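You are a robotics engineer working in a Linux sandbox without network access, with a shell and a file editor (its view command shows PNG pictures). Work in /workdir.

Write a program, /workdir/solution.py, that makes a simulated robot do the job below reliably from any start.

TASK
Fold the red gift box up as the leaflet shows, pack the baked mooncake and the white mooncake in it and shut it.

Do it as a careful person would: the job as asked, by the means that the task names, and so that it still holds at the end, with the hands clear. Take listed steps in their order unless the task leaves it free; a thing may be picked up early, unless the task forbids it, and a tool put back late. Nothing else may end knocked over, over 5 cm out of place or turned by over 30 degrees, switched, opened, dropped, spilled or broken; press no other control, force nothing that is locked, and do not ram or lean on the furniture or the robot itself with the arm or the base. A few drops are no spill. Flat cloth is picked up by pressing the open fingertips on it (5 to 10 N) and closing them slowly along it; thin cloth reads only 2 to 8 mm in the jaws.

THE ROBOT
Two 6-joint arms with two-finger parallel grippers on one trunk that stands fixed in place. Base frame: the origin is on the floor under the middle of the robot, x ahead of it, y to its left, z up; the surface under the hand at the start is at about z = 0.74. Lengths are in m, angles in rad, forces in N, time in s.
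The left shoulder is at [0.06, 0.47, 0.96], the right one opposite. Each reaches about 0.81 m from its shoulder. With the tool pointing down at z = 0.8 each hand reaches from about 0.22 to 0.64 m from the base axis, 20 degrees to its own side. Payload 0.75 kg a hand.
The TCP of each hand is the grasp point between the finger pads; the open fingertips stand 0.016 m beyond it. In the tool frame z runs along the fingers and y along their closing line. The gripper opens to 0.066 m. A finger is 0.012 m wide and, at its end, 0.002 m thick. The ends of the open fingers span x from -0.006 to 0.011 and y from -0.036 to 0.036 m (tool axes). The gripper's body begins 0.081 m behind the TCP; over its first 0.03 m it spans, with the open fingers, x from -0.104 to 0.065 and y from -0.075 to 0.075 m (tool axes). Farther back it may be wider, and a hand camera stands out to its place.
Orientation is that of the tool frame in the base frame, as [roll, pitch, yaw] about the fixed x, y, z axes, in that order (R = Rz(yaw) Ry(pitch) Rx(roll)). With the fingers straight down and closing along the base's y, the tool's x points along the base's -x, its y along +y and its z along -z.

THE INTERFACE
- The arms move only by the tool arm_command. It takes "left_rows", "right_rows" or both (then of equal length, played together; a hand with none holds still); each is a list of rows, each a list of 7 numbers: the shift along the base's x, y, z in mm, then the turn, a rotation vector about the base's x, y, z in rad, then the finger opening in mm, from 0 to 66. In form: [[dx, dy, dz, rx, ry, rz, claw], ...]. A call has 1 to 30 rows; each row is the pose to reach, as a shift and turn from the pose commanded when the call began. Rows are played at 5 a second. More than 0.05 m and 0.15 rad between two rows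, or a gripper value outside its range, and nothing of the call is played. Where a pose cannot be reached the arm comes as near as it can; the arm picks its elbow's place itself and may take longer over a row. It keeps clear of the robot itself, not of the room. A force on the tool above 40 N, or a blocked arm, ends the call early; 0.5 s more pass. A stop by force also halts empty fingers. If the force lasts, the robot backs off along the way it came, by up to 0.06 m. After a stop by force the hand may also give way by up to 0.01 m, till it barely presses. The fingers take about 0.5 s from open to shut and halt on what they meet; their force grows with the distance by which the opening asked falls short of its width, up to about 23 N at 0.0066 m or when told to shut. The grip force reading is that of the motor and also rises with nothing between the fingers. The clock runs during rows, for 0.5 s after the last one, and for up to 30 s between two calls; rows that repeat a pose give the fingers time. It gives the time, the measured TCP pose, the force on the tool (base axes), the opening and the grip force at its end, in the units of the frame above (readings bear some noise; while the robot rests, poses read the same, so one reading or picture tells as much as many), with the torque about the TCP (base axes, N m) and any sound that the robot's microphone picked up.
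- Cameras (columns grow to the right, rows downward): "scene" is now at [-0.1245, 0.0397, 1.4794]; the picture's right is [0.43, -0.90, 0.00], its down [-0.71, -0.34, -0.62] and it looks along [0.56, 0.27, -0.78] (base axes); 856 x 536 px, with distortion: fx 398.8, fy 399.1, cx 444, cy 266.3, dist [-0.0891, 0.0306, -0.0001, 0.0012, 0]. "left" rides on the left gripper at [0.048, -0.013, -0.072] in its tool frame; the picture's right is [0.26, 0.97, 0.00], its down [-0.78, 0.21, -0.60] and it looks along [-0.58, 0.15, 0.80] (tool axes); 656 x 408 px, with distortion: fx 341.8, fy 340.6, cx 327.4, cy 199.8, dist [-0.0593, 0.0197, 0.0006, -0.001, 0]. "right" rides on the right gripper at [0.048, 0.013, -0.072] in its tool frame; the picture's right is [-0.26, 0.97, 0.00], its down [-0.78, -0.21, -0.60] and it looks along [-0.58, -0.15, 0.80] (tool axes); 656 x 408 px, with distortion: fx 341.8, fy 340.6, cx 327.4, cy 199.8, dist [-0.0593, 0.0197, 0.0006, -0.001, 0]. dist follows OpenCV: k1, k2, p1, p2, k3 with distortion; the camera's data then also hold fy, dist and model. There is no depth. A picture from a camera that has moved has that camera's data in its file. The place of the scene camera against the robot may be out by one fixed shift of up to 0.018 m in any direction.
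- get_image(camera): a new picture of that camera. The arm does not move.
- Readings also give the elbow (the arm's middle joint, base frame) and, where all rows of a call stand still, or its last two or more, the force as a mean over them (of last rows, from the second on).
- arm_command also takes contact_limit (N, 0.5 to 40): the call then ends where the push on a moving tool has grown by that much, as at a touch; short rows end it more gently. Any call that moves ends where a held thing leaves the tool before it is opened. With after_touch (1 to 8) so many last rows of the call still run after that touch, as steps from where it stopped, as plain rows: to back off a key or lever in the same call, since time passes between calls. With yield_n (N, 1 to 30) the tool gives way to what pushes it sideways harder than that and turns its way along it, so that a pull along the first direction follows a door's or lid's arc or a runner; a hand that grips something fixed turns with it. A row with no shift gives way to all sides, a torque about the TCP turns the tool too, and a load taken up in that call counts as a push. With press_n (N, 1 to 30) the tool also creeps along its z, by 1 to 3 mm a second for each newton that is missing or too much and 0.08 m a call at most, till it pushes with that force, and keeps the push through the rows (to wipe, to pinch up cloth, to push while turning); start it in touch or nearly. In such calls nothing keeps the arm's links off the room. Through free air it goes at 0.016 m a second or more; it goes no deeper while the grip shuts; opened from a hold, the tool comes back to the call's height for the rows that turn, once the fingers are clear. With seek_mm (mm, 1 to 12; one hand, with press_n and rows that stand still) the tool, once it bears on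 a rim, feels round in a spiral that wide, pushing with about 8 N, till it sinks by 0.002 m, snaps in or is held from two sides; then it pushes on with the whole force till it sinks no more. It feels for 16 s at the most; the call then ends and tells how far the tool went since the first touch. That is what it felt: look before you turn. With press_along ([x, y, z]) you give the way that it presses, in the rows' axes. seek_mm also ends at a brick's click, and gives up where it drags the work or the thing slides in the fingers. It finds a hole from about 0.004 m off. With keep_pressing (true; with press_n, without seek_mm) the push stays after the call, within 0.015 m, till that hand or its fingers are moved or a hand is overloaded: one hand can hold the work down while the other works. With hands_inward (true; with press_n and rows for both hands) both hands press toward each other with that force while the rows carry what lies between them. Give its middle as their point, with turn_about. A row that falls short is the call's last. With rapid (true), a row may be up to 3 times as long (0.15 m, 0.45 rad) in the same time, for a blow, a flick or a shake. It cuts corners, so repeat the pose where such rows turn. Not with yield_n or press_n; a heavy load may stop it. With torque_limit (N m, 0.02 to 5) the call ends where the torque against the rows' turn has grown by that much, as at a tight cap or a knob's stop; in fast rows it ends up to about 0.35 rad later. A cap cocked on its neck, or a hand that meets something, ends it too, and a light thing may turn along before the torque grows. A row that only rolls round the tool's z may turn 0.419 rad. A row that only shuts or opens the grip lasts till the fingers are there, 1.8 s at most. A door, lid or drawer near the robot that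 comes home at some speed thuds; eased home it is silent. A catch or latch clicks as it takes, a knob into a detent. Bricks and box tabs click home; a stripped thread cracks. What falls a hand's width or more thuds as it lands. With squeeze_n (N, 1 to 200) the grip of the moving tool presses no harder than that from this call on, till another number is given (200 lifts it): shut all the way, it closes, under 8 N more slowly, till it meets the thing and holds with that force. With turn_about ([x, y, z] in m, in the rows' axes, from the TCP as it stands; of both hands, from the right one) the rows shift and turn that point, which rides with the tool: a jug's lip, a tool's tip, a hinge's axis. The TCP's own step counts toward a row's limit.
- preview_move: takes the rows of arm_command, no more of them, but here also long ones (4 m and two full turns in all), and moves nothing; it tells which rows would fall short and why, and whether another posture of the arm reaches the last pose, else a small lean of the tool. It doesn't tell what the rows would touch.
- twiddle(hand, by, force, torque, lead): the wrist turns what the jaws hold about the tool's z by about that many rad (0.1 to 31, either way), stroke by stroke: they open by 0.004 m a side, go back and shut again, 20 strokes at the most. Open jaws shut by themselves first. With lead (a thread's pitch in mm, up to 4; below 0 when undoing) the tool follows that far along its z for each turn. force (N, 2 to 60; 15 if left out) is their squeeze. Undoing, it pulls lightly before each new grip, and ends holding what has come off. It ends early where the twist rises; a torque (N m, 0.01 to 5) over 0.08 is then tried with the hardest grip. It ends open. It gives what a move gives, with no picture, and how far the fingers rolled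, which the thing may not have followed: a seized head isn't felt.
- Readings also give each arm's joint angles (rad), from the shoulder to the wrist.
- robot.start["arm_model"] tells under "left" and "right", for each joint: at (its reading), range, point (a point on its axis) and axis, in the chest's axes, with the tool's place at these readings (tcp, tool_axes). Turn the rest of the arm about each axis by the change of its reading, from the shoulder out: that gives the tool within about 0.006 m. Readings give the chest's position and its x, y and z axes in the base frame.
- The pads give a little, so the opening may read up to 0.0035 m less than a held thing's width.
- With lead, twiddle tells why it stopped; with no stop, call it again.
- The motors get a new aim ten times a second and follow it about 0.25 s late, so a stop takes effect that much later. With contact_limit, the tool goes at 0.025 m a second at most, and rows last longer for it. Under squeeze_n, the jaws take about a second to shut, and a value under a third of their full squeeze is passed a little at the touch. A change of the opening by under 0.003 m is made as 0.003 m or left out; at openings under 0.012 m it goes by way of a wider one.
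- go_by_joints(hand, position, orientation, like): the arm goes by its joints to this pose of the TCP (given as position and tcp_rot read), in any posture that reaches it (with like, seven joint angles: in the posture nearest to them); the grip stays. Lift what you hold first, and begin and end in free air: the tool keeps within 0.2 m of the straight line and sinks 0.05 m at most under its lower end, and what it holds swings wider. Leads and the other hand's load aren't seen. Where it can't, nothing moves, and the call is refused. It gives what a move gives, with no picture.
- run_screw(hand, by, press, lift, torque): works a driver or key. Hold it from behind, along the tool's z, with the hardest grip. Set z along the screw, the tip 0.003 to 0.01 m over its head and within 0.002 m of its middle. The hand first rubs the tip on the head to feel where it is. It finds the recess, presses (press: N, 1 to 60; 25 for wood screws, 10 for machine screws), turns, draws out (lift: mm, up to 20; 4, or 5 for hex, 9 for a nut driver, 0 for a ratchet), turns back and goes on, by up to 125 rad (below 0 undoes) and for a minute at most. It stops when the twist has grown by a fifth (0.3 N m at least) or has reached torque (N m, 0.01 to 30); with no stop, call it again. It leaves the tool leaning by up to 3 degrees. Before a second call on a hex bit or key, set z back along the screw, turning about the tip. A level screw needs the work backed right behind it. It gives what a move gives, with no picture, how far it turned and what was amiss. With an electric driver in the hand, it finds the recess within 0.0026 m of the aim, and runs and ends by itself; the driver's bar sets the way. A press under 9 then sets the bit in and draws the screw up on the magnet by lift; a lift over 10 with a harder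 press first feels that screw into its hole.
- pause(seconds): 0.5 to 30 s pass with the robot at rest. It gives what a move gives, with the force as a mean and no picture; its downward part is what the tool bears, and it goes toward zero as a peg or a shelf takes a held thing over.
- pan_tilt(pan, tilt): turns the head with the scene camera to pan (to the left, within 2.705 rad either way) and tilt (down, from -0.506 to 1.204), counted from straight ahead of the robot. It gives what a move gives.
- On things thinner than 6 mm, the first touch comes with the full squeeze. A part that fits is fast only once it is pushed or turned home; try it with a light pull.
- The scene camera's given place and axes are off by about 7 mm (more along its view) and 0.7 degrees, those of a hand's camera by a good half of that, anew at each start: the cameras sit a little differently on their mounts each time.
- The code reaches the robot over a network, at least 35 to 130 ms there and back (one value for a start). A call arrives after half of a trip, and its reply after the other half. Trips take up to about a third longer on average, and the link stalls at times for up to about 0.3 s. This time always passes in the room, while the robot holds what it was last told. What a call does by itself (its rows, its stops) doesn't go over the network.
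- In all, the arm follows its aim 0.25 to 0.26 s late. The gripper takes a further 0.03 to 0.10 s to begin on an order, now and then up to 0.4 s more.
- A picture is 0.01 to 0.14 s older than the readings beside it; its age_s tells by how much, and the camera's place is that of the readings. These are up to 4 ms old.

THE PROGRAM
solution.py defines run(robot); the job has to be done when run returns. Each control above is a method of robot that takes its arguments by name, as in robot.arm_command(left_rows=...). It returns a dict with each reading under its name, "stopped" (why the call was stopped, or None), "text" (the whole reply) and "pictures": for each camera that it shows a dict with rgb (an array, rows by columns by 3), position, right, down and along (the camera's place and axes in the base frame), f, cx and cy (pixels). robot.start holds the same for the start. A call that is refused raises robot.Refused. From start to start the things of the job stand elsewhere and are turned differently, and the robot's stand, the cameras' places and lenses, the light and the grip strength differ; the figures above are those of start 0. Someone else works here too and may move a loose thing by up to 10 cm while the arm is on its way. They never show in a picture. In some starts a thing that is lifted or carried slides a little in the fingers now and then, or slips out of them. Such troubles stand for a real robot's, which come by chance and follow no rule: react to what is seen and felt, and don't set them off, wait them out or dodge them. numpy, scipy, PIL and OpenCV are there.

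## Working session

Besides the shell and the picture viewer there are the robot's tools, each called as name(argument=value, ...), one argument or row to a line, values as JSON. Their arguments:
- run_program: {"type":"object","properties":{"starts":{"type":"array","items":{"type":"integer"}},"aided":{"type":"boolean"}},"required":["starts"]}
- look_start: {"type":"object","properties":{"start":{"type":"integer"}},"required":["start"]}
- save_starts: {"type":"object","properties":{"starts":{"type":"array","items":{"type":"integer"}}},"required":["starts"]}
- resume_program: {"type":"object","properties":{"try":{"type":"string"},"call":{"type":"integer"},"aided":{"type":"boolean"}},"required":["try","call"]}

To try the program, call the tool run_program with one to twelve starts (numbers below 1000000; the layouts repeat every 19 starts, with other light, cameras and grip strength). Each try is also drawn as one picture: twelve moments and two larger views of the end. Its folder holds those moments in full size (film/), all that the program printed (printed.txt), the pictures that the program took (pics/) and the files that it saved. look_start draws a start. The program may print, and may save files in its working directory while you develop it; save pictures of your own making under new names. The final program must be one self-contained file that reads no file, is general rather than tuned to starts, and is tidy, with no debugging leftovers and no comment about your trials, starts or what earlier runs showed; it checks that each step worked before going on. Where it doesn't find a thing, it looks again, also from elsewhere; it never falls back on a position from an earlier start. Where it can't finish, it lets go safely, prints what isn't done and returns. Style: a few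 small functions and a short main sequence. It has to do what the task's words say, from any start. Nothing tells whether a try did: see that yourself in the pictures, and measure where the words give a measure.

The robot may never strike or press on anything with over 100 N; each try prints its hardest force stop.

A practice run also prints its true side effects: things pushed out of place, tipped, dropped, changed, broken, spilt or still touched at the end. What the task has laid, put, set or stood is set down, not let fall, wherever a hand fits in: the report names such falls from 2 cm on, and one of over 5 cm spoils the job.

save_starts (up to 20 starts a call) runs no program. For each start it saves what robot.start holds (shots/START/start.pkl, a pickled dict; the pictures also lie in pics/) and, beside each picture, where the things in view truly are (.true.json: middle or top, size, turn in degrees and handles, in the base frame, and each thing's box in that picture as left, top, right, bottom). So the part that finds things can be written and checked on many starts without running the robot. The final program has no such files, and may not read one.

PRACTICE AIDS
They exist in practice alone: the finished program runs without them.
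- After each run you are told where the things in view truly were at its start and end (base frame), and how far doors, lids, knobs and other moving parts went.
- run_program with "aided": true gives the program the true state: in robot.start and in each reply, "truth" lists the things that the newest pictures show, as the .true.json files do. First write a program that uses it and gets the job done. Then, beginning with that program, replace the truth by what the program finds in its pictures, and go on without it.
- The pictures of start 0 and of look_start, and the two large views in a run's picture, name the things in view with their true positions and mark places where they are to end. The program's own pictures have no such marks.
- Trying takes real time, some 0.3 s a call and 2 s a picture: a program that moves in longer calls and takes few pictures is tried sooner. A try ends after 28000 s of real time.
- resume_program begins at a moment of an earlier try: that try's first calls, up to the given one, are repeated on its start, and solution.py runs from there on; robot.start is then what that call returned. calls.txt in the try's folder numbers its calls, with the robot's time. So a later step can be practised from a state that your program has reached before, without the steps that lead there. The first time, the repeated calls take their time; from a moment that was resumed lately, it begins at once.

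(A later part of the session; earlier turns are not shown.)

```bash
cd /workdir/dev; cat steps.py
```

```text
# ---------------------------------------------------------------- folding
WORK_X, ONE_HAND_Y, TWO_HANDS_Y, LID_Y = 405, 160, 50, -70      # where the box lies for each kind of work
# How far the free edge is from the crease, where along it a finger may go, where the other hand may hold the card,
# where the box lies meanwhile, the angle to bend it to, and the angle that must stay.
FLAPS = {
    'side': (50.5, (0, -18, 18, -36, 36), [(0, -20), (0, -36), (0, 20), (0, 36)], TWO_HANDS_Y, 162, 87),
    'top': (55, (0, -15, 15)),
    'front': (106.2, (0, -15, 15), [(0, 15), (0, 0), (0, 28)], TWO_HANDS_Y, 88, 30),
    'wing': (42.1, (0,), [(-10, 150), (-30, 150), (-10, 125), (-10, 175), (-40, 125)], LID_Y, 160, 90),
    'flap': (42.1, (0, -40, 40), [(45, 160), (-45, 160), (35, 150), (-35, 150)], LID_Y, 95, 42),
}


def bearing(vector):
    return np.degrees(np.arctan2(vector[1], vector[0]))


def raised(T, height):
    return frame(p=Z * height) @ T


def Move(arm, path, penalty=0.0, **details):
    return SimpleNamespace(arm=arm, path=path, penalty=penalty, **details)


def holds(world, spots):
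    """Ways of pressing the card on the table at one of these spots."""
    moves = []
    for arm, (rank, spot) in product(world.arms, enumerate(spots)):
        point = apply(world.box(), (*spot, CARD))
        home = bearing(SHOULDER[arm.side] - point)
        for azimuth, tilt in product(home + np.array([-50, -25, 0, 25, 50]), (15, 30, 40, 47)):
            moves.append(Move(arm, [(fingertip(lean(azimuth, tilt, azimuth + 90), point), 0)], 0.05 * rank, point=point))
    return moves


def pair(world, moves, spare, holders, what):
    """The best of these moves together with a way for the other hand to hold the box."""
    obstacles, pairs = world.obstacles(), []
    usable = {arm: world.rank([holder for holder in holders if holder.arm is not arm], obstacles) for arm in world.arms}
    for move in world.rank([move for move in moves if usable[move.arm]], world.obstacles(spare))[:30]:
        if pairs and move.cost + move.penalty > pairs[0][0]:
            break
        swept = np.vstack([hull(T, gap, 6) for T, gap, *_ in move.path[::len(move.path) // 8 + 1]])
        for holder in world.rank(usable[move.arm], np.vstack([obstacles, swept]))[:1]:
            lever = abs(np.cross(holder.point - move.point, move.line)[2]) if hasattr(move, 'line') else 0
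            pairs.append((move.cost + move.penalty + 0.7 * holder.cost ** 2 + holder.penalty + lever / 100, move, holder))
            pairs.sort(key=lambda pair: pair[0])
    if not pairs:
        raise Trouble(f'no room to {what}')
    NOTE(what, *pairs[0][1:])
    return pairs[0][1:]


def hold(world, move, force=15):
    T, gap = move.path[0]
    world.travel(move.arm, raised(T, 20), gap)
    move.arm.follow([(T,), (T, gap, -Z * force)], 7)
    world.loosen(2, 1)


def berth(world, wish, turn):
    """Where to slide the box next while it turns by so much: toward the wish, and clear of all else on the way."""
    span = np.arange(-12, 13) * 8 if turn else np.arange(-30, 31) * 10
    shifts = np.array(list(product(span, span)), float)
    shifts = np.vstack([shifts, wish - world.place[:2]]) if not turn else shifts
    card, cost = world.card()[1][::17], np.linalg.norm(world.place[:2] + shifts - wish, axis=1)
    for share, more in ((0.4, 1), (0.7, 1), (1, 0.7), (1, 1.3)):
        points = apply(world.box(world.place + (0, 0, np.radians(turn) * share * more)), card)
        points = points + share * np.c_[shifts, 0 * cost][:, None]
        room = np.min([world.beyond(points) - 24, points[..., 0] - PLATFORM[0]]
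                      + [np.linalg.norm((points - cake)[..., :2], axis=2) - CAKE_RADIUS - 15 for cake in world.cakes], (0, 2))
        cost += 5 * np.maximum(-room, 0)
    cost += 20 * np.maximum(world.edge + (95 if not turn else 80) - world.place[0] - shifts[:, 0], 0)
    return world.place + (*shifts[cost.argmin()], np.radians(turn))


def twists(world, turn):
    """Ways of pressing both open fingertips on a small panel, so that the box follows when the hand turns."""
    spots = [((0, 149), heading) for heading in range(0, 360, 45)]
    spots += [((107 * s, 0), heading - 0.4 * turn) for s, name in ((1, 'side+'), (-1, 'side-')) for heading in (90, 270)
              if world.angles[name] < 3]
    moves = []
    for arm, (spot, heading), tilt in product(world.arms, spots, (0, -20, 20, -35, 35)):
        point, heading = apply(world.box(), (*spot, CARD)), heading + np.degrees(world.place[2])
        R = rot(rot(Z, heading) @ X, tilt) @ lean(0, 0, heading)
        moves.append(Move(arm, [(fingertip(R, point, 0, 66), 66)], abs(tilt) / 150, point=point))
    return moves


def stroke(world, goal):
    """Slide and turn the box toward this place under pressed fingertips. The card follows about half of a turn."""
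    turn, moves = np.degrees(goal[2] - world.place[2]), []
    presses = twists(world, turn) if turn else holds(world, [(0, 0), (0, 30), (0, -30), (0, 149)])
    for move in world.rank(presses, world.obstacles()):
        (T, gap), shift = move.path[0], apply(world.box(goal) @ inv(world.box()), move.point) - move.point
        step = np.r_[shift, 0, 0, np.radians(turn / 0.55 + 8 * np.sign(turn))]
        move.path = [(nudge(move.point, share * step) @ T, gap) for share in np.linspace(0, 1, 4)]
        if min(apply(T, TIP + Y * s * gap / 2)[0] for T, _ in move.path for s in (1, -1)) > world.edge + 25:
            move.penalty += move.cost / 2
            moves.append(move)
    move = best(world, moves, world.obstacles(list(PANELS)), 'slide the box')
    world.park(world.other(move.arm))
    hold(world, move, 13)
    move.arm.follow([(T, gap, -13 * Z) for T, gap in move.path[1:]], 8 if turn else 12)
    lag = (move.arm.aim - move.arm.pose())[:3, 3] * (1, 1, 0)
    print('   lag',lag)
    move.arm.follow([(frame(p=lag) @ move.arm.aim, None, -13 * Z), (frame(p=lag / 2) @ move.arm.aim,)], 7)
    move.arm.rise(70)
    world.loosen(2 + np.linalg.norm(goal[:2] - world.place[:2]) / 20, 2)
    world.place[:] = goal
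    swing = np.r_[np.cross(Z, world.box()[:3, 3] - apply(move.arm.aim, TIP))[:2], 1] * np.radians(turn) * 0.3
    world.spread[24:, 24:] += np.outer(swing, swing)
    world.inspect(move.arm)
    print('   stroke %.0f'%turn,goal[:2],'%.1f'%np.degrees(goal[2]),'->',world.place[:2],'%.1f'%np.degrees(world.place[2]),tstr(move.arm.reply)[-28:])


def slide(world, y):
    """Bring the box, square to the robot, to this distance to the left."""
    for _ in range(20):
        askew = np.degrees(wrapped(world.place[2]))
        turn = -np.clip(askew, -28, 28) * (abs(askew) > 9)
        goal = berth(world, np.array([WORK_X, y]), turn)
        if not turn and abs(goal - world.place)[0] < 11 and abs(goal - world.place)[1] < 18:
            return
        stroke(world, goal)
    raise Trouble('the box does not slide')


def best(world, moves, obstacles, what):
    moves = world.rank(moves, obstacles)
    if not moves:
        raise Trouble(f'no room to {what}')
    NOTE(what, moves[0])
    return moves[0]


def on_flap(hinge, length, how, angle, gap=66, bite=0.0):
    """The pose with the finger at the lower edge of a flap at this angle, its tip reaching so far past that edge."""
    R, finger, along = how
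    out, up = rot(-Y, angle) @ X, rot(-Y, angle) @ Z
    face = unit(hinge[:3, :3].T @ R @ (0, finger * 0.09, -1) * (1, 0, 1))
    point = length * out - CARD / 2 * up + along * Y - bite * (face if face[0] < out[0] else out)
    return fingertip(R, apply(hinge, point), finger, gap)


def arc(hinge, length, how, start, end):
    """The way of a finger that pushes a flap over by its face."""
    path = []
    for angle in np.linspace(start, end, int((end - start) / 7) + 2):
        bite = max(np.clip(length * np.sin(np.radians(start)) - 1, 0, 12), np.interp(angle, (45, 75), (0, 12)))
        push = rot(-Y, angle) @ (-np.interp(angle, (30, 70), (5, 0)), 0, min(0.3 * (angle - start), 0.08 * angle))
        gap = np.interp(angle, (15, 55, 140), (66, 30, 24))
        path.append((on_flap(hinge, length, how, angle, gap, bite), gap, hinge[:3, :3] @ push))
    return path


def sweeps(world, name, length, alongs, end):
    hinge, moves = world.hinge(name), []
    out, side = hinge[:3, 0], hinge[:3, 1]
    for arm, along, tilt, slant, finger in product(world.arms, alongs, (10, 18), range(-40, 41, 10), (1, -1)):
        how = rot(side, tilt) @ rot(out, slant) @ lean(0, 0, bearing(finger * out)), finger, along
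        if strain(arm.side, fingertip(how[0], hinge[:3, 3])) < 1.2:
            moves.append(Move(arm, arc(hinge, length, how, slope(world, name, length), end), abs(slant) / 150, how=how,
                              point=apply(hinge, along * Y), line=out))
    return moves


def slope(world, name, length):
    """The angle at which a flap's far edge stands, seen from its hinge; there may be more creases between."""
    _, hinge, away, _ = PANELS[name]
    x, y = np.add(hinge, np.multiply(away, length - 2))
    last = list(PANELS)[CHART[int(y) + 250, int(x) + 250]]
    out, _, up = apply(inv(world.hinge(name)) @ world.panel(last), (x, y, CARD / 2))
    return np.degrees(np.arctan2(up, out))


def pinch(hinge, length, how, angle, slack):
    """The pose and opening with one fingertip on the card behind a crease and the other at the flap's edge."""
    slant, finger, along = how
    out, side = hinge[:3, 0], hinge[:3, 1]
    pin = np.array([length - 63, along, CARD / 2])
    span = rot(-Y, angle) @ (length + slack, along, 0.5 - CARD / 2) - pin
    gap = min(np.linalg.norm(span), 66)
    R = rot(side, -np.degrees(np.arctan2(span[2], span[0]))) @ rot(out, slant) @ lean(0, 0, bearing(finger * out))
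    return fingertip(R, apply(hinge, pin), -finger, gap), gap


def prise(world, name, length, alongs):
    """Pin the card with one finger, nip the edge of a flat flap with the other and tip it up, so that it stays ajar."""
    slide(world, ONE_HAND_Y)
    moves = [Move(arm, [pinch(world.hinge(name), length, how, angle, 3) for angle in (0, 38)], abs(how[0]) / 100, how=how)
             for arm, how in product(world.arms, product(range(-36, 37, 12), (1, -1), alongs))]
    move = best(world, moves, world.obstacles(family([name])), 'lift the ' + name)
    arm, press = move.arm, -30 * Z

    def at(angle, slack):
        return pinch(world.hinge(name), length, move.how, angle, slack)[0]

    world.park(world.other(arm))
    world.travel(arm, raised(at(0, 3), 40), 66)
    world.inspect(arm)
    arm.go(raised(at(0, 3), 4), pace=15)
    arm.settle()
    arm.follow([(at(0, 3),), (at(0, 3), 66, press)], 8)
    arm.follow([(at(0, -1), 42, press)] * 2, 13, squeeze_n=8 if name in ('top', 'flap') else 6.5)
    g0=arm.opening
    rep(world,arm,'     0',move.how[1])
    for g in ((3,7,12,20),(29,38)):
        arm.follow([(at(angle, -1), 42, press) for angle in g], 8)
        rep(world,arm,'     %d'%g[-1],move.how[1])
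    print('   prise',name,'%.1f %.1f'%(g0,arm.opening),tstr(arm.reply))
    arm.follow([(at(38, 6), 66, press / 6), (at(38, 6), 66), (raised(at(34, 6), 10),), (raised(at(20, 6), 45),)], 15)
    world.expect(name, 14, 5)
    world.loosen(6, 2)
    world.inspect(arm, name)
    print('   prised',astr(world.angles),'|',tstr(arm.reply))


def sweep(world, name, length, alongs, spots, end, wait):
    """Push a lifted flap over to this angle, hold it there a while and let it come back; the other hand holds the box."""
    move, holder = pair(world, sweeps(world, name, length, alongs, end), family([name]), holds(world, spots), 'fold the ' + name)
    arm, out, rest = move.arm, world.hinge(name)[:3, 0], 0.58 * end
    world.park(arm)
    hold(world, holder, 18)
    world.travel(arm, frame(p=15 * out + 45 * Z) @ move.path[0][0], 66)
    world.look(arm)
    print('   before',astr(world.angles),'|',tstr(arm.reply))
    path = arc(world.hinge(name), length, move.how, slope(world, name, length), end)
    arm.follow([(frame(p=12 * out + 20 * Z) @ path[0][0], 66), (frame(p=5 * out + 3 * Z) @ path[0][0],)], 20)
    arm.settle()
    arm.follow(path, 6, squeeze_n=200)
    rep(world, arm, ' end', move.how[1])
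    arm.insist(world.hinge(name)[:3, :3] @ rot(-Y, end) @ Z, np.interp(end, (90, 150), (6, 30)))
    rep(world, arm, ' end', move.how[1]); print(arm.push)
    world.robot.pause(seconds=wait)
    back = arc(world.hinge(name), length, move.how, rest - 8, end)[::-1]
    arm.follow([(frame(p=out * 12 * i / len(back)) @ T, gap) for i, (T, gap, _) in enumerate(back)], 15)
    arm.rise(50, 66)
    holder.arm.rise(40)
    ears = family([name])[1:] * name.startswith('side')
    for ear in ears:
        world.expect(ear, -30, 8)
    world.expect(name, rest, 8)
    world.loosen(2, 1)
    world.inspect(arm, name, *ears)
    print(name,'seen',astr(world.angles),'|',tstr(arm.reply))


def lift_edge(world, name):
    length, alongs = FLAPS[name.strip('+-')][:2]
    for _ in range(5):
        if np.radians(slope(world, name, length)) * length > 5:
            return
        prise(world, name, length, alongs[:3])
    raise Trouble(f'the edge of the {name} does not lift')


def crease(world, name):
    """Bend a flap so far over that it stays up."""
    length, alongs, spots, y, end, enough = FLAPS[name.strip('+-')]
    for _ in range(4):
        if world.angles[name] > enough:
            return
        lift_edge(world, 'top' if name == 'front' and world.angles[name] < 4 else name)
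        slide(world, y)
        sweep(world, name, length, alongs, [(-x if '-' in name else x, y) for x, y in spots], end, 3)
    if world.angles[name] < enough - 6:
        raise Trouble(f'the {name} does not stay up')


def straddle(hinge, axis, finger, angle, inside, clear):
    """The pose and opening with one finger behind an ear at this angle and the other inside or outside its side."""
    axis, turn, up = hinge[:3, :3].T @ axis, rot(-Y, angle), np.sign(hinge[2, 1]) * Y
    faces = [(turn @ X * (40 if inside else 36), -turn @ Z, 0, finger),
             (-16 * X, Z, clear, -finger) if inside else (-X * np.interp(angle, (30, 100), (22, 34)), -Z, clear, -finger)]
    tips = [point + 10 * normal for point, normal, _, _ in faces]
    for _ in range(4):
        across = tips[0] - tips[1] - axis * ((tips[0] - tips[1]) @ axis)
        gap, across = min(np.linalg.norm(across), 66), unit(across) * finger
        R = np.array([np.cross(across, axis), across, axis]).T
        T = frame(R, np.mean(tips, 0) - R @ TIP)
        for tip, (point, normal, room, side) in zip(tips, faces):
            points = apply(T, (FINGER + Y * gap / 2) * (1, side, 1))
            tip += normal * (CARD / 2 + room - ((points[points @ up < 27] - point) @ normal).min())
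    return hinge @ T, gap


def round_corner(world, name, how, start, end, inside):
    """The way of two fingers that turn an ear; they first tip its side out a little, and at last set it upright."""
    side, path = PANELS[name][0], []
    now = world.angles[side]
    for angle in np.linspace(start - 15, end, int((end - start) / 9) + 3):
        tipped = np.interp(angle, (start - 15, start + 10), (now, min(now, 82))) if inside else np.interp(angle, (110, end), (now, 91))
        clear = np.interp(angle, (start - 15, start + (5 if inside else 60)), (6, 0))
        path.append(straddle(world.hinge(name, {side: tipped}), *how, angle, inside, clear))
    return path


def turn_ear(world, arm, name, how, end, inside):
    path = round_corner(world, name, how, world.angles[name], end, inside)
    (T, gap), rest, side = path[0], 0.56 * end, PANELS[name][0]
    world.travel(arm, raised(T, 45), gap)
    arm.go(T, pace=12)
    arm.follow(path, 6, squeeze_n=10)
    rep(world,arm,'   in')
    world.robot.pause(seconds=2)
    world.expect(side, min(world.angles[side], 82) if inside else 90, 4)
    arm.follow(round_corner(world, name, how, rest - 5, end, inside)[::-1], 12, squeeze_n=200)
    arm.rise(45, 66)
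    world.expect(name, rest, 6)
    world.loosen(2, 1)


def fold_ear(world, name):
    """Bend an ear in against a finger inside its side, then pinch it flat to the side, so that it stays turned in."""
    x, y = np.sign(PANELS[name][1]) * (-1, 1)
    spots = [(40 * x, 20 * y), (40 * x, -20 * y), (0, -30 * y), (45 * x, 62 * y)]
    for _ in range(4):
        slide(world, TWO_HANDS_Y)
        hinge, moves = world.hinge(name), []
        for arm, finger, turn, tilt in product(world.arms, (1, -1), (-50, 0, 50), (0, 10, 18, 26)):
            how = lean(bearing(SHOULDER[arm.side] - hinge[:3, 3]) + turn, tilt, 0)[:, 2], finger
            path = [straddle(hinge, *how, *stage, 0) for stage in ((-15, 1), (45, 1), (100, 1), (35, 0), (165, 0))]
            moves.append(Move(arm, path, 4 * (1 - abs(how[0] @ hinge[:3, 1])), how=how))
        move, holder = pair(world, moves, [name, PANELS[name][0]], holds(world, spots), 'fold the ' + name)
        arm = move.arm
        world.park(arm)
        hold(world, holder, 15)
        world.travel(arm, raised(move.path[0][0], 55), 66)
        world.look(arm)
        if world.angles[name] < 40:
            turn_ear(world, arm, name, move.how, 100, True)
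            world.look(arm)
            print(name,'seen %.1f'%world.angles[name],tstr(arm.reply))
        turn_ear(world, arm, name, move.how, 165, False)
        world.inspect(arm, name)
        holder.arm.rise(40)
        print(name,'seen %.1f'%world.angles[name],tstr(arm.reply))
        if world.angles[name] > 72:
            return
    raise Trouble(f'the {name} does not stay in')


def roll_over(world, how, upright, end):
    """The way of a fingertip that rolls the front wall up and over while the other finger comes down behind it."""
    slant, finger, along = how
    hinge, path = world.hinge('front'), []
    out, side = hinge[:3, 0], hinge[:3, 1]
    front, bent = world.angles['front'], world.angles['top'] + world.angles['inner']
    stages = [(a, bent, 3 * (a - front) / (upright - front)) for a in np.arange(front - 8, upright, 8)]
    stages += [(upright, b, min(3 + (b - bent) / 10, 5)) for b in np.linspace(bent, end, int((end - bent) / 11) + 2)]
    for front, bent, force in stages:
        top, total = np.interp(bent, (0, 105, 152, 180), (0, 92, 95, 58)), front + bent
        panel = world.box() @ fold({'front': front, 'top': top, 'inner': bent - top})['inner']
        tilt = np.interp(total, (60, 180, 250), (30, 15, 0))
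        R = rot(side, tilt) @ rot(out, slant) @ lean(0, 0, bearing(finger * out))
        tip = apply(panel, (along, -109.6 - np.interp(total, (60, 150, 230), (44, 41, 38)), 0))
        points = apply(inv(panel), tip + (FINGER - TIP) * (1, -finger, 1) @ R.T)
        tip -= panel[:3, 2] * points[abs(points[:, 1] + 134) < 25, 2].max()
        gap = (CARD / 2 + np.interp(total, (170, 210), (8, 0)) - (tip - hinge[:3, 3]) @ out) / np.cos(np.radians(tilt))
        gap = np.clip(gap, 45 if total < 180 else 0, 66)
        push = panel[:3, 2] * max(force, 0)
        push = push * (total < 235) - out * (push @ out) * (180 < total < 235)
        path.append((frame(R, tip - R @ (TIP - Y * finger * gap / 2)), gap, push))
    return path


def pinch_wall(world, arm, R):
    """Squeeze the foot of the inner wall out to the slots, rocking the hand to ease the tabs along and in."""
    def astride(gap, height, tilt=0):
        return fingertip(rot(world.box()[:3, 0], tilt) @ R, apply(world.box(), (0, gap / 2 - 53, height)))

    arm.follow([(astride(31, 5), 31, -10 * Z)] * 2 + [(astride(31, 9), 31)], 5, squeeze_n=8)
    print(' seat',fine(arm.reply))
    arm.follow([(astride(max(gap + 5, 9), 9), gap) for gap in (24, 21, 18, 15, 12, 9, 6, 0, 0, 0)], 8, squeeze_n=SQ)
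    print(' shut',arm.opening,fine(arm.reply))
    for tilt in (6, -6, 4, -7):
        arm.follow([(astride(9, 9, tilt), 0)] * 2, 4)
        print(' tilt',tilt,arm.opening,fine(arm.reply),arm.clicks)
    arm.go(astride(9, 9, -3), 30, squeeze_n=200)
    arm.go(astride(9, 70), 30, pace=15)
    print(' open',fine(arm.reply))
    top = fingertip(R, apply(world.box(), (0, -46, 54)))
    arm.go(raised(top, 10), 0)
    arm.settle()
    arm.follow([(top,), (top, 0, -24 * Z), (top, 0, -24 * Z)], 6)
    print(' press',fine(arm.reply),arm.clicks)
    arm.rise(40)


def lock_front(world):
    """Roll the front wall over its ears and press it down until both its tabs click into the bottom."""
    wall, clicks = family(['front']), world.clicks()
    for _ in range(4):
        slide(world, TWO_HANDS_Y)
        moves = [Move(arm, roll_over(world, (slant, finger, 0), 90, 180), abs(slant) / 100, how=(slant, finger, 0))
                 for arm, slant, finger in product(world.arms, range(-30, 31, 10), (1, -1))]
        move, holder = pair(world, moves, wall + ['fear+', 'fear-'], holds(world, [(0, 30), (0, 40), (0, 20)]),
                            'roll the front wall over')
        arm, R = move.arm, move.path[-1][0][:3, :3]
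        world.park(arm)
        hold(world, holder, 15)
        if world.angles['front'] < 75:
            world.travel(arm, frame(p=12 * world.hinge('front')[:3, 0] + 30 * Z) @ move.path[0][0], 66)
            world.look(arm)
            path = roll_over(world, move.how, 90, 150)
            arm.go(*path[0], pace=12)
            arm.follow(path, 6, squeeze_n=10)
            print(' rolled',fine(arm.reply))
        else:
            world.travel(arm, fingertip(R, apply(world.box(), (0, -40, 70))), 40)
        pinch_wall(world, arm, R)
        holder.arm.rise(70)
        world.loosen(3, 1)
        locked = world.clicks() >= clicks + 2
        for name, angle in zip(wall + ['side+', 'side-', 'fear+', 'fear-'], (89.5, 85, 94, 91, 91, 89.6, 89.6)):
            world.expect(name, angle, 0 if locked else 3)
        if locked:
            return world.inspect(arm)
        world.inspect(arm, *wall)
    raise Trouble('the front wall does not lock')


def lid_angles(world, total):
    """The back wall's and the lid's angles when the lid is pushed to this angle to the table."""
    back = min(total - max(world.angles['lid'], 0), 89)
    return {'back': back, 'lid': total - back}


def touching(world, name, angles, R, spot, finger=0, gap=0):
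    """The pose with this fingertip at a spot of the lid or flap, and the finger just touching its outside."""
    panel, ends = world.panel(name, angles), np.array(PANELS[name][3])[:, 1]
    T = frame(R, apply(panel, (0, spot, 0)) - R @ (TIP + Y * finger * gap / 2))
    _, along, depth = apply(inv(panel), hull(T, gap)[len(BODY):]).T
    return frame(p=-panel[:3, 2] * depth[(ends.min() < along) & (along < ends.max() + 2)].max()) @ T, gap


def push_lid(world, move, holder):
    (T, gap), behind = move.path[0], world.box()[:3, 1]
    world.park(move.arm)
    hold(world, holder, 20)
    world.travel(move.arm, frame(p=40 * behind) @ T, gap)
    move.arm.go(frame(p=12 * behind) @ T, pace=15)
    move.arm.settle()
    move.arm.follow(move.path, 8)
    rep(world,move.arm,' in')


def lift_lid(world, holders):
    """Take the flat lid by a wing and lift it so far that a finger gets under it afterwards."""
    moves = []
    for arm, (s, wing), flip, tilt in product(world.arms, ((1, 'wing+'), (-1, 'wing-')), (0, 180), (0, 15, -15)):
        R = world.panel(wing)[:3, :3] @ rot(Z, tilt) @ rot(Y, -90 * s) @ rot(Z, 90 + flip)
        points = [apply(world.panel(wing, {'back': angle}), (103 * s, 153, CARD / 2)) for angle in range(0, 49, 8)]
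        moves.append(Move(arm, [(frame(R, point - R @ TIP), 24) for point in points], abs(tilt) / 100))
    move, holder = pair(world, moves, family(['back']), holders, 'lift the lid')
    arm, path = move.arm, [T for T, _ in move.path]
    world.park(arm)
    hold(world, holder, 15)
    world.travel(arm, raised(path[0], 45), 24)
    arm.go(path[0], pace=10)
    arm.follow([(path[0], 0)] * 3, 20, squeeze_n=8)
    arm.follow([(T,) for T in path[1:]], 8)
    print('   lifted',arm.opening,tstr(arm.reply))
    arm.follow([(path[4],), (path[2],), (path[2], 24), (path[2],), (raised(path[2], 60),)], 12, squeeze_n=200)
    world.expect('back', 14, 6)
    return holder.arm


def stand_back(world, holders):
    """Push the lid at its far end until the back wall stands against its ears."""
    totals = np.linspace(world.angles['back'] + world.angles['lid'], 99, 16)
    moves = [Move(arm, [touching(world, 'lid', lid_angles(world, total),
                                 world.box()[:3, :3] @ lean(azimuth, 49 - total / 7, azimuth + flip), 188) for total in totals],
                  abs(azimuth - 90) / 200) for arm, azimuth, flip in product(world.arms, (70, 90, 110, 130), (90, -90))]
    move, holder = pair(world, moves, family(['back']), holders, 'raise the back wall')
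    push_lid(world, move, holder)
    world.robot.pause(seconds=3)
    move.arm.follow(move.path[:4:-1], 15)
    move.arm.go(frame(p=55 * world.box()[:3, 1]) @ move.arm.aim, pace=15)
    world.expect('back', 42, 6)
    return holder.arm


def raise_back(world):
    for _ in range(6):
        if world.angles['back'] > 30:
            return
        slide(world, LID_Y)
        arm = (lift_lid if slope(world, 'back', 145) < 8 else stand_back)(world, holds(world, [(0, 15), (0, 5), (0, 25)]))
        arm.rise(70)
        world.expect('lid', 1, 4)
        world.loosen(3, 1)
        world.inspect(arm, 'back', 'lid')
        print('back seen',astr(world.angles),'|',tstr(arm.reply))
    raise Trouble('the back wall does not stay up')


def astride_lid(world, how, total):
    """One fingertip on the lid at this angle; once the lid is low enough, the other one backs the box from behind."""
    slant, finger = how
    R = world.box()[:3, :3] @ rot(X, -np.interp(total, (148, 184), (41, 6.5))) @ rot(Y, slant) @ lean(0, 0, -90 * finger)
    spot, gap = np.interp(total, (148, 184), (158.5, 163.5)), np.interp(total, (45, 105), (0, 63))
    return touching(world, 'lid', lid_angles(world, total), R, spot, finger, gap)


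def together(world, *moves):
    """Play equally many (pose, opening, push) steps with both arms."""
    reply = world.robot.arm_command(**{arm.side + '_rows': arm.rows(steps) for arm, steps in moves})
    for arm, _ in moves:
        arm.take(reply)


def tuck_flap(world, move, helper, R):
    """Bend the flap in against the finger behind the box, and lead its edge down behind the front wall."""
    arm, behind, force = move.arm, world.box()[:3, 1], 5.0

    def on_flap(total, flap):
        return touching(world, 'flap', {**lid_angles(world, total), 'flap': flap}, R, 226)

    def both(*stages):
        together(world, (arm, [(*astride_lid(world, move.how, total), -4 * Z - push * behind) for total, _, push in stages]),
                 (helper, [(*on_flap(total, flap), push * behind) for total, flap, push in stages]))
        rep(world,helper,' %d %d %.0f'%tuple(stages[-1]))

    flap = world.angles['flap']
    over = on_flap(147, flap - 25)[0]
    helper.follow([(helper.aim,), (frame(p=8 * Z - 45 * behind) @ helper.aim,), (frame(p=-35 * behind) @ over,), (over,)], 14)
    both(*np.linspace((147, flap - 20, 0), (148, 80, 3), 8))
    both(*np.linspace((148, 80, 3), (148, TUCK, force), 6))
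    for _ in range(5):
        miss = (helper.aim - helper.pose() - arm.aim + arm.pose())[:3, 3] @ behind
        if miss < 1.5:
            break
        force += min(miss / 2, 3)
        both(*[(148, TUCK, force)] * 2)
    both(*np.linspace((148, TUCK, force), (157, TUCK - 6, force), 6))
    both(*np.linspace((157, TUCK - 6, force), (157, 75, 0), 3))
    helper.go(frame(p=30 * Z - 30 * behind) @ helper.aim, pace=15)


def shut_lid(world):
    """Push the lid down; the other hand first holds the front wall, then tucks the flap in behind it."""
    slide(world, LID_Y)
    totals = np.linspace(world.angles['back'] + world.angles['lid'], 146, 16)
    moves = [Move(arm, [astride_lid(world, how, total) for total in totals], abs(how[0]) / 100, how=how)
             for arm, how in product(world.arms, product((0, -12, 12), (1, -1)))]
    point = apply(world.box(), (0, -46, 54.3))
    holders = [Move(arm, [(fingertip(world.box()[:3, :3] @ lean(-90, tilt, 0), point), 0)], (58 - tilt) / 20)
               for arm, tilt in product(world.arms, (58, 53, 48))]
    move = best(world, moves, world.obstacles(list(PANELS)), 'shut the lid')
    holder = best(world, [holder for holder in holders if holder.arm is not move.arm], world.obstacles(list(PANELS)), 'hold the box')
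    arm = move.arm
    push_lid(world, move, holder)
    tuck_flap(world, move, holder.arm, holder.path[0][0][:3, :3])
    rep(world,arm,' alone')
    arm.follow([(*astride_lid(world, move.how, total), -6 * Z) for total in np.linspace(157, 180, 5)], 5); rep(world,arm,' down'); SOUND(arm)
    T=arm.aim
    arm.follow([(frame(p=10*Y+10*Z)@T,66),(frame(p=60*Z+20*Y)@T,),(frame(p=100*Z+40*Y)@T,),(frame(p=110*Z+150*Y)@T,)],10)
    N=('back','lid','flap','wing+','wing-','bear+','bear-','front')
    for s in (0.5,5,30): print('off',fine(world.robot.pause(seconds=s),N))
```

```bash
cd /workdir/dev; cat dbg.py show.py x2.py fake.py looks.py e45.py e46.py; cat /tmp/t.py; cat trueposes.json | head -c 1500; ls ../shots/0 ../shots/0/pics
```

```text
import pickle
np.set_printoptions(precision=1,suppress=True,linewidth=200)
NAMES={'front wall':'front','wall top':'top','inner wall':'inner','back wall':'back','lid':'lid','lid flap':'flap'}
for a_,b_ in (('right','+'),('left','-')):
    NAMES.update({a_+' side':'side'+b_,a_+' front ear':'fear'+b_,a_+' back ear':'bear'+b_,a_+' lid wing':'wing'+b_})
def truth(o):
    t={x['name'].replace('red gift box','').strip():x for x in o.get('truth') or []}
    return {NAMES[k]:v['now'] for k,v in t.items() if 'now' in v and k in NAMES}, t.get('')
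def astr(a): return ' '.join(f'{k}={v:.0f}' for k,v in sorted(a.items()) if abs(v)>1.5 and not (a.get('top',0)>80 and a.get('inner',0)>88 and k[:3] in ('fro','top','inn','sid','fea','bea') and abs(v-90)<6))
def tstr(o):
    a,b=truth(o)
    return astr(a)+(f" box {np.array(b['centre'])*1000} {b['yaw']:.0f} t{b['tilt']}" if b else '')
NPIC=[0]
def DEBUG(w,arm,view,box,fit,spread=None,unsure=()):
    NPIC[0]+=1
    pickle.dump((view.picture,box,spread,dict(w.angles),dict(w.doubt),unsure,truth(arm.reply)[0]),open(f'look{NPIC[0]:03d}.pkl','wb'))
    if fit is None: print('look',NPIC[0],'none'); return
    if fit.share<0.8: print('look',NPIC[0],arm.side[0],'n',fit.count,'share %.2f'%fit.share,'step',fit.step[:3],np.degrees(fit.step[3:]),astr(fit.angles))
    cv2.imwrite(f'look{NPIC[0]:03d}.jpg',draw(view,fit.box,fit.angles,fit.info,1,str(NPIC[0]))[...,::-1])
def tip(side,gap): return np.array([3.7,side*gap/2,16.3])
def rep(w,arm,tag='',s=1):
    B=inv(w.box()); T=B@arm.pose(); A=B@arm.aim
    print(tag,arm.side[0],'tip',apply(T,tip(s,arm.opening)),'err',T[:3,3]-A[:3,3],'gap %.0f'%arm.opening,'F',np.array(arm.reply[arm.side+'_wrist_force']),'|',tstr(arm.reply))
def save(w,name='w.pkl'):
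    pickle.dump(({k:v for k,v in w.__dict__.items() if k not in('robot','left','right','place','arms','lens')},[{k:v for k,v in a.__dict__.items() if k not in('robot','reply','error')} for a in (w.left,w.right)]),open(name,'wb'))
def load(robot,path):
    w=World(robot); d,arms=pickle.load(open(path,'rb')); w.state[:]=d.pop('state'); w.__dict__.update(d)
    for a,d in zip((w.left,w.right),arms): a.__dict__.update(d)
    w.lens=View(pickle.load(open('/workdir/shots/16/start.pkl','rb'))['pictures']['left'])
    return w
def start_from_truth(robot):
    w=World(robot); b=truth(robot.start)[1]
    w.place[:]=b['centre'][0]*1000,b['centre'][1]*1000,np.radians(b['yaw']); w.loosen(3,1)
    return w
def NOTE(what,*moves):
    t='  plan '+what
    for m in moves:
        R=m.path[0][0][:3,:3]
        t+=' | %s cost %.2f tilt %.0f az %.0f cam %.0f'%(m.arm.side[0],m.cost,np.degrees(np.arccos(-R[2,2])),np.degrees(np.arctan2(-R[1,2],-R[0,2])),np.degrees(np.arctan2(R[1,0],R[0,0])))
    print(t)
EDGES=[230,320,185,250,305,185,250,300,290,250,265,245,285,300,270,300,305,255,295]
def SOUND(arm):
    t=[l for l in arm.reply['text'].split('\n') if any(k in l.lower() for k in ('sound','click','heard','microphone'))]
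    if t: print('SOUND',t,[k for k in arm.reply if 'sound' in k or 'hear' in k])
    return t
def DEBUGPIC(view):
    NPIC[0]+=1
    pickle.dump(view.picture,open(f'pic{NPIC[0]:03d}.pkl','wb'))
def fine(o,names=('front','top','inner','fear+','fear-','side+','side-')):
    a=truth(o)[0]; s=' '.join(f'{k}={a[k]:.1f}' for k in names if k in a)
    if all(k in a for k in ('front','top','inner')): s+=' tab %s'%apply(fold(a)['inner'],(45,-161.8,CARD/2))[1:].round(2).tolist()
    return s
SQ=200
TUCK=125
def draw(view, box, angles, info=None, zoom=1.5, text=''):
    im=(255*(np.clip(view.rgb,0,255)/255)**0.7).astype(np.uint8)
    im=cv2.resize(im,None,fx=zoom,fy=zoom,interpolation=cv2.INTER_CUBIC)
    if info is not None:
        for p,r,f in zip(info['pixels'],info['res'],info['found']):
            cv2.circle(im,tuple(np.int32(((p+0.5)*zoom-0.5)*16)),20,(0,255,0) if f and abs(r)<1.2 else (255,255,0) if f else (0,0,255),-1,cv2.LINE_AA,4)
    elif box is not None:
        for p in box_edges(view,box,angles)[2]: cv2.circle(im,tuple(np.int32(((p+0.5)*zoom-0.5)*16)),20,(0,255,255),-1,cv2.LINE_AA,4)
    cv2.putText(im,text,(5,18),0,0.55,(0,255,255),2)
    return im
def sheet(ims,cols,path='/tmp/a.png'):
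    h=max(i.shape[0] for i in ims); w=max(i.shape[1] for i in ims)
    ims=[np.pad(i,((0,h-i.shape[0]),(0,w-i.shape[1]),(0,0))) for i in ims]
    while len(ims)%cols: ims.append(ims[0]*0)
    cv2.imwrite(path,np.vstack([np.hstack(ims[i:i+cols]) for i in range(0,len(ims),cols)])[...,::-1])
def toward(arm,p):
    d=SHOULDER[arm.side]-p; return np.degrees(np.arctan2(d[1],d[0]))
def calib(w,arm):
    c=w.box()[:3,3]; az=toward(arm,c); n=rot(Z,az)@X
    first=True
    for r,dz,daz,tilt,roll in ((20,200,0,5,0),(40,130,60,25,50),(30,110,-60,25,-40),(20,90,0,0,100),(40,80,0,0,-100),(30,70,0,10,0)):
        for extra in range(0,200,5):
            R=rot(rot(Z,az)@Y,min(extra,40-tilt))@lean(az+daz,tilt,az-90+roll); T=frame(R,c+n*(r+max(0,extra-40)*2)+Z*dz)
            if strain(arm.side,T)<0.8: break
        if first: arm.anchor(T); first=False
        else: arm.go(T)
        w.look(arm); arm.aim=arm.pose()
        d=abs(joints(arm.side,arm.read)-arm.q).max()
        if d>0.01: print('joint mismatch',d)
    print(arm.side,np.degrees(arm.error[:6]),arm.error[6:9],w.place[:2],np.degrees(w.place[2]))
"""A kinematic stand-in for the robot, for checking plans offline."""
import pickle,sys,numpy as np,time
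sys.path.insert(0,'/workdir'); import solution as S
from scipy.spatial.transform import Rotation
class Fake:
    Refused=RuntimeError
    def __init__(s,start=16):
        s.start=pickle.load(open(f'/workdir/shots/{start}/start.pkl','rb')); s.r=dict(s.start); s.t=0; s.n=0
    def sync(s,w):
        s.w=w
    def out(s,side,T,gap=None):
        q=S.joints(side,T); q=q+S.give(side,q,np.zeros(3)); T=S.chain(side,q)[0]
        s.r[side+'_position']=list(T[:3,3]/1000); s.r[side+'_tcp_rot']=list(Rotation.from_matrix(T[:3,:3]).as_euler('xyz'))
        s.r[side+'_joint angles']=np.insert(q*(np.array([-1,1,1,-1,1,-1]) if side=='left' else 1),2,0)
        if gap is not None: s.r[side+"_finger_gap"]=(55 if gap==42 else 52 if gap==0 and getattr(s.w,side).laden else gap)/1000
        s.n+=1; return dict(s.r)
    def go_by_joints(s,hand,position,orientation,like=None):
        s.t+=3; return s.out(hand,S.frame(Rotation.from_euler('xyz',orientation).as_matrix(),np.array(position)*1000))
    def arm_command(s,left_rows=None,right_rows=None,**o):
        for side,rows in (('left',left_rows),('right',right_rows)):
            if rows:
                p=np.zeros(7)
                for r in rows:
                    assert np.linalg.norm(np.array(r[:3])-p[:3])<50,(r,p)
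                    assert (Rotation.from_rotvec(r[3:6])*Rotation.from_rotvec(p[3:6]).inv()).magnitude()<0.15,(r,p)
                    p=np.array(r)
                s.t+=len(rows)*0.2+0.6; res=s.out(side,getattr(s.w,side).command,rows[-1][6])
        return res
    def get_image(s,camera): return s.start
    def pause(s,seconds): s.t+=seconds; return dict(s.r)
def offline(start=16):
    f=Fake(start); init=S.World.__init__
    def new(self,robot): init(self,robot); robot.sync(self)
    S.World.__init__=new
    def look(self,arm,*a,**k): f.n+=1; self.doubt={k:2 for k in self.doubt}; return True
    S.World.look=look; S.World.inspect=look; S.World.view=lambda *a:None; S.DEBUGPIC=lambda *a:None; S.save=lambda *a:None
    return f
if __name__=='__main__':
    f=offline(); t=time.time(); S.run(f); print('sim',f.t,'calls',f.n,'cpu',time.time()-t)
import sys,glob,cv2,numpy as np
d=sorted(glob.glob(f'/workdir/runs/{int(sys.argv[1]):03d}_start'+(sys.argv[2] if sys.argv[2]!='-' else '*')))[0]
ids=[int(x) for x in sys.argv[3:]]
fs=[f'{d}/look{i:03d}.jpg' for i in ids] if ids else sorted(glob.glob(d+'/look*.jpg'))[-6:]
ims=[cv2.imread(f) for f in fs]; ims=[i for i in ims if i is not None]
c=min(len(ims),2 if len(ims)<=4 else 3)
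while len(ims)%c: ims.append(ims[0]*0)
cv2.imwrite('/tmp/a.png',np.vstack([np.hstack(ims[i:i+c]) for i in range(0,len(ims),c)]))
def run(robot):
    w=load(robot,'/workdir/runs/077_start16/w1.pkl'); a=w.left; b=w.right
    try:
        raise_back(w)
        pack_cake(w,0,1); pack_cake(w,1,-1); w.cakes=[]
        w.inspect(b)
        save(w,'w2.pkl'); robot.pause(seconds=0.52)
        shut_lid(w)
    finally: save(w); robot.pause(seconds=0.53)
def run(robot):
    w=load(robot,'/workdir/runs/080_start16/w2.pkl'); a=w.left; b=w.right
    try: shut_lid(w)
    finally: save(w); robot.pause(seconds=0.53)
import pickle,sys
exec(open('/workdir/dev/geom.py').read()+open('/workdir/dev/box.py').read()+open('/workdir/dev/vis.py').read())
ims=[]
import json
P=json.load(open('/workdir/dev/trueposes.json'))
for s in range(19):
    st=pickle.load(open(f'/workdir/shots/{s}/start.pkl','rb')); v=View(st['pictures']['scene'])
    xs,ys=np.meshgrid(np.arange(900,50,-3.),np.arange(750,-500,-3.),indexing='ij')
    p=v.pixels(apply(inv(v.pose),np.stack([xs,ys,xs*0+740],-1)))
    im=cv2.remap(st['pictures']['scene']['rgb'],np.float32(p),None,cv2.INTER_LINEAR)
    im=(255*(im/255)**0.8).astype(np.uint8)
    for x in range(100,900,100): cv2.line(im,(0,(900-x)//3),(500,(900-x)//3),(0,160,255),1); cv2.putText(im,str(x),(0,(900-x)//3),0,0.35,(0,255,255),1)
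    for y in range(-400,750,200): cv2.line(im,((750-y)//3,0),((750-y)//3,300),(0,160,255) if y else (0,255,0),1)
    cv2.putText(im,str(s),(30,25),0,0.9,(255,255,0),2); ims.append(im)
ims.append(ims[0]*0)
cv2.imwrite('/tmp/a.png',np.vstack([np.hstack(ims[i:i+4]) for i in range(0,20,4)])[...,::-1])
[[0.4143968809805379, 0.25521748199116856, 2.46464753089865], [0.43812771293201136, 0.27782108264878264, -1.7661754026247882], [0.36989116773550923, 0.329538598790545, 0.9796362257084665], [0.4289914290834563, 0.22693120103077444, -1.7758138395747558], [0.48764744223971, 0.29741412449828647, -1.3423887458817096], [0.35292369594866685, 0.33832113871024694, -1.604984592676455], [0.3955498827569322, 0.2608409206978396, 1.3666857394756822], [0.46860128640610293, 0.3548710592814513, -1.8417680203976197], [0.42721749594153513, 0.28998226085670104, -1.0811317868892316], [0.40920429715775514, 0.2220855405171209, 1.483611034120044], [0.43977809221617076, 0.23230153103593332, -1.5760003152555067], [0.38344025460549686, 0.24433637666876962, 2.5074557455925994], [0.42877498543687065, 0.2888805328746388, -1.0609396695544624], [0.5687929783317497, 0.34736513641624606, 1.235802475352524], [0.40034646651361694, 0.2524566713280977, -1.475525111406388], [0.4216402407805779, 0.1679551921993349, -1.285493462729446], [0.4410592019876647, 0.20549185657549696, -0.21317323206184421], [0.41496862291849207, 0.2457382241263429, 2.7207443297443654], [0.5005108138784597, 0.2835833968169379, -1.2894250326395735]]../shots/0:
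pics
start.pkl

../shots/0/pics:
000_left.json
000_left.png
000_left.true.json
000_right.json
000_right.png
000_right.true.json
000_scene.json
000_scene.png
000_scene.true.json
```

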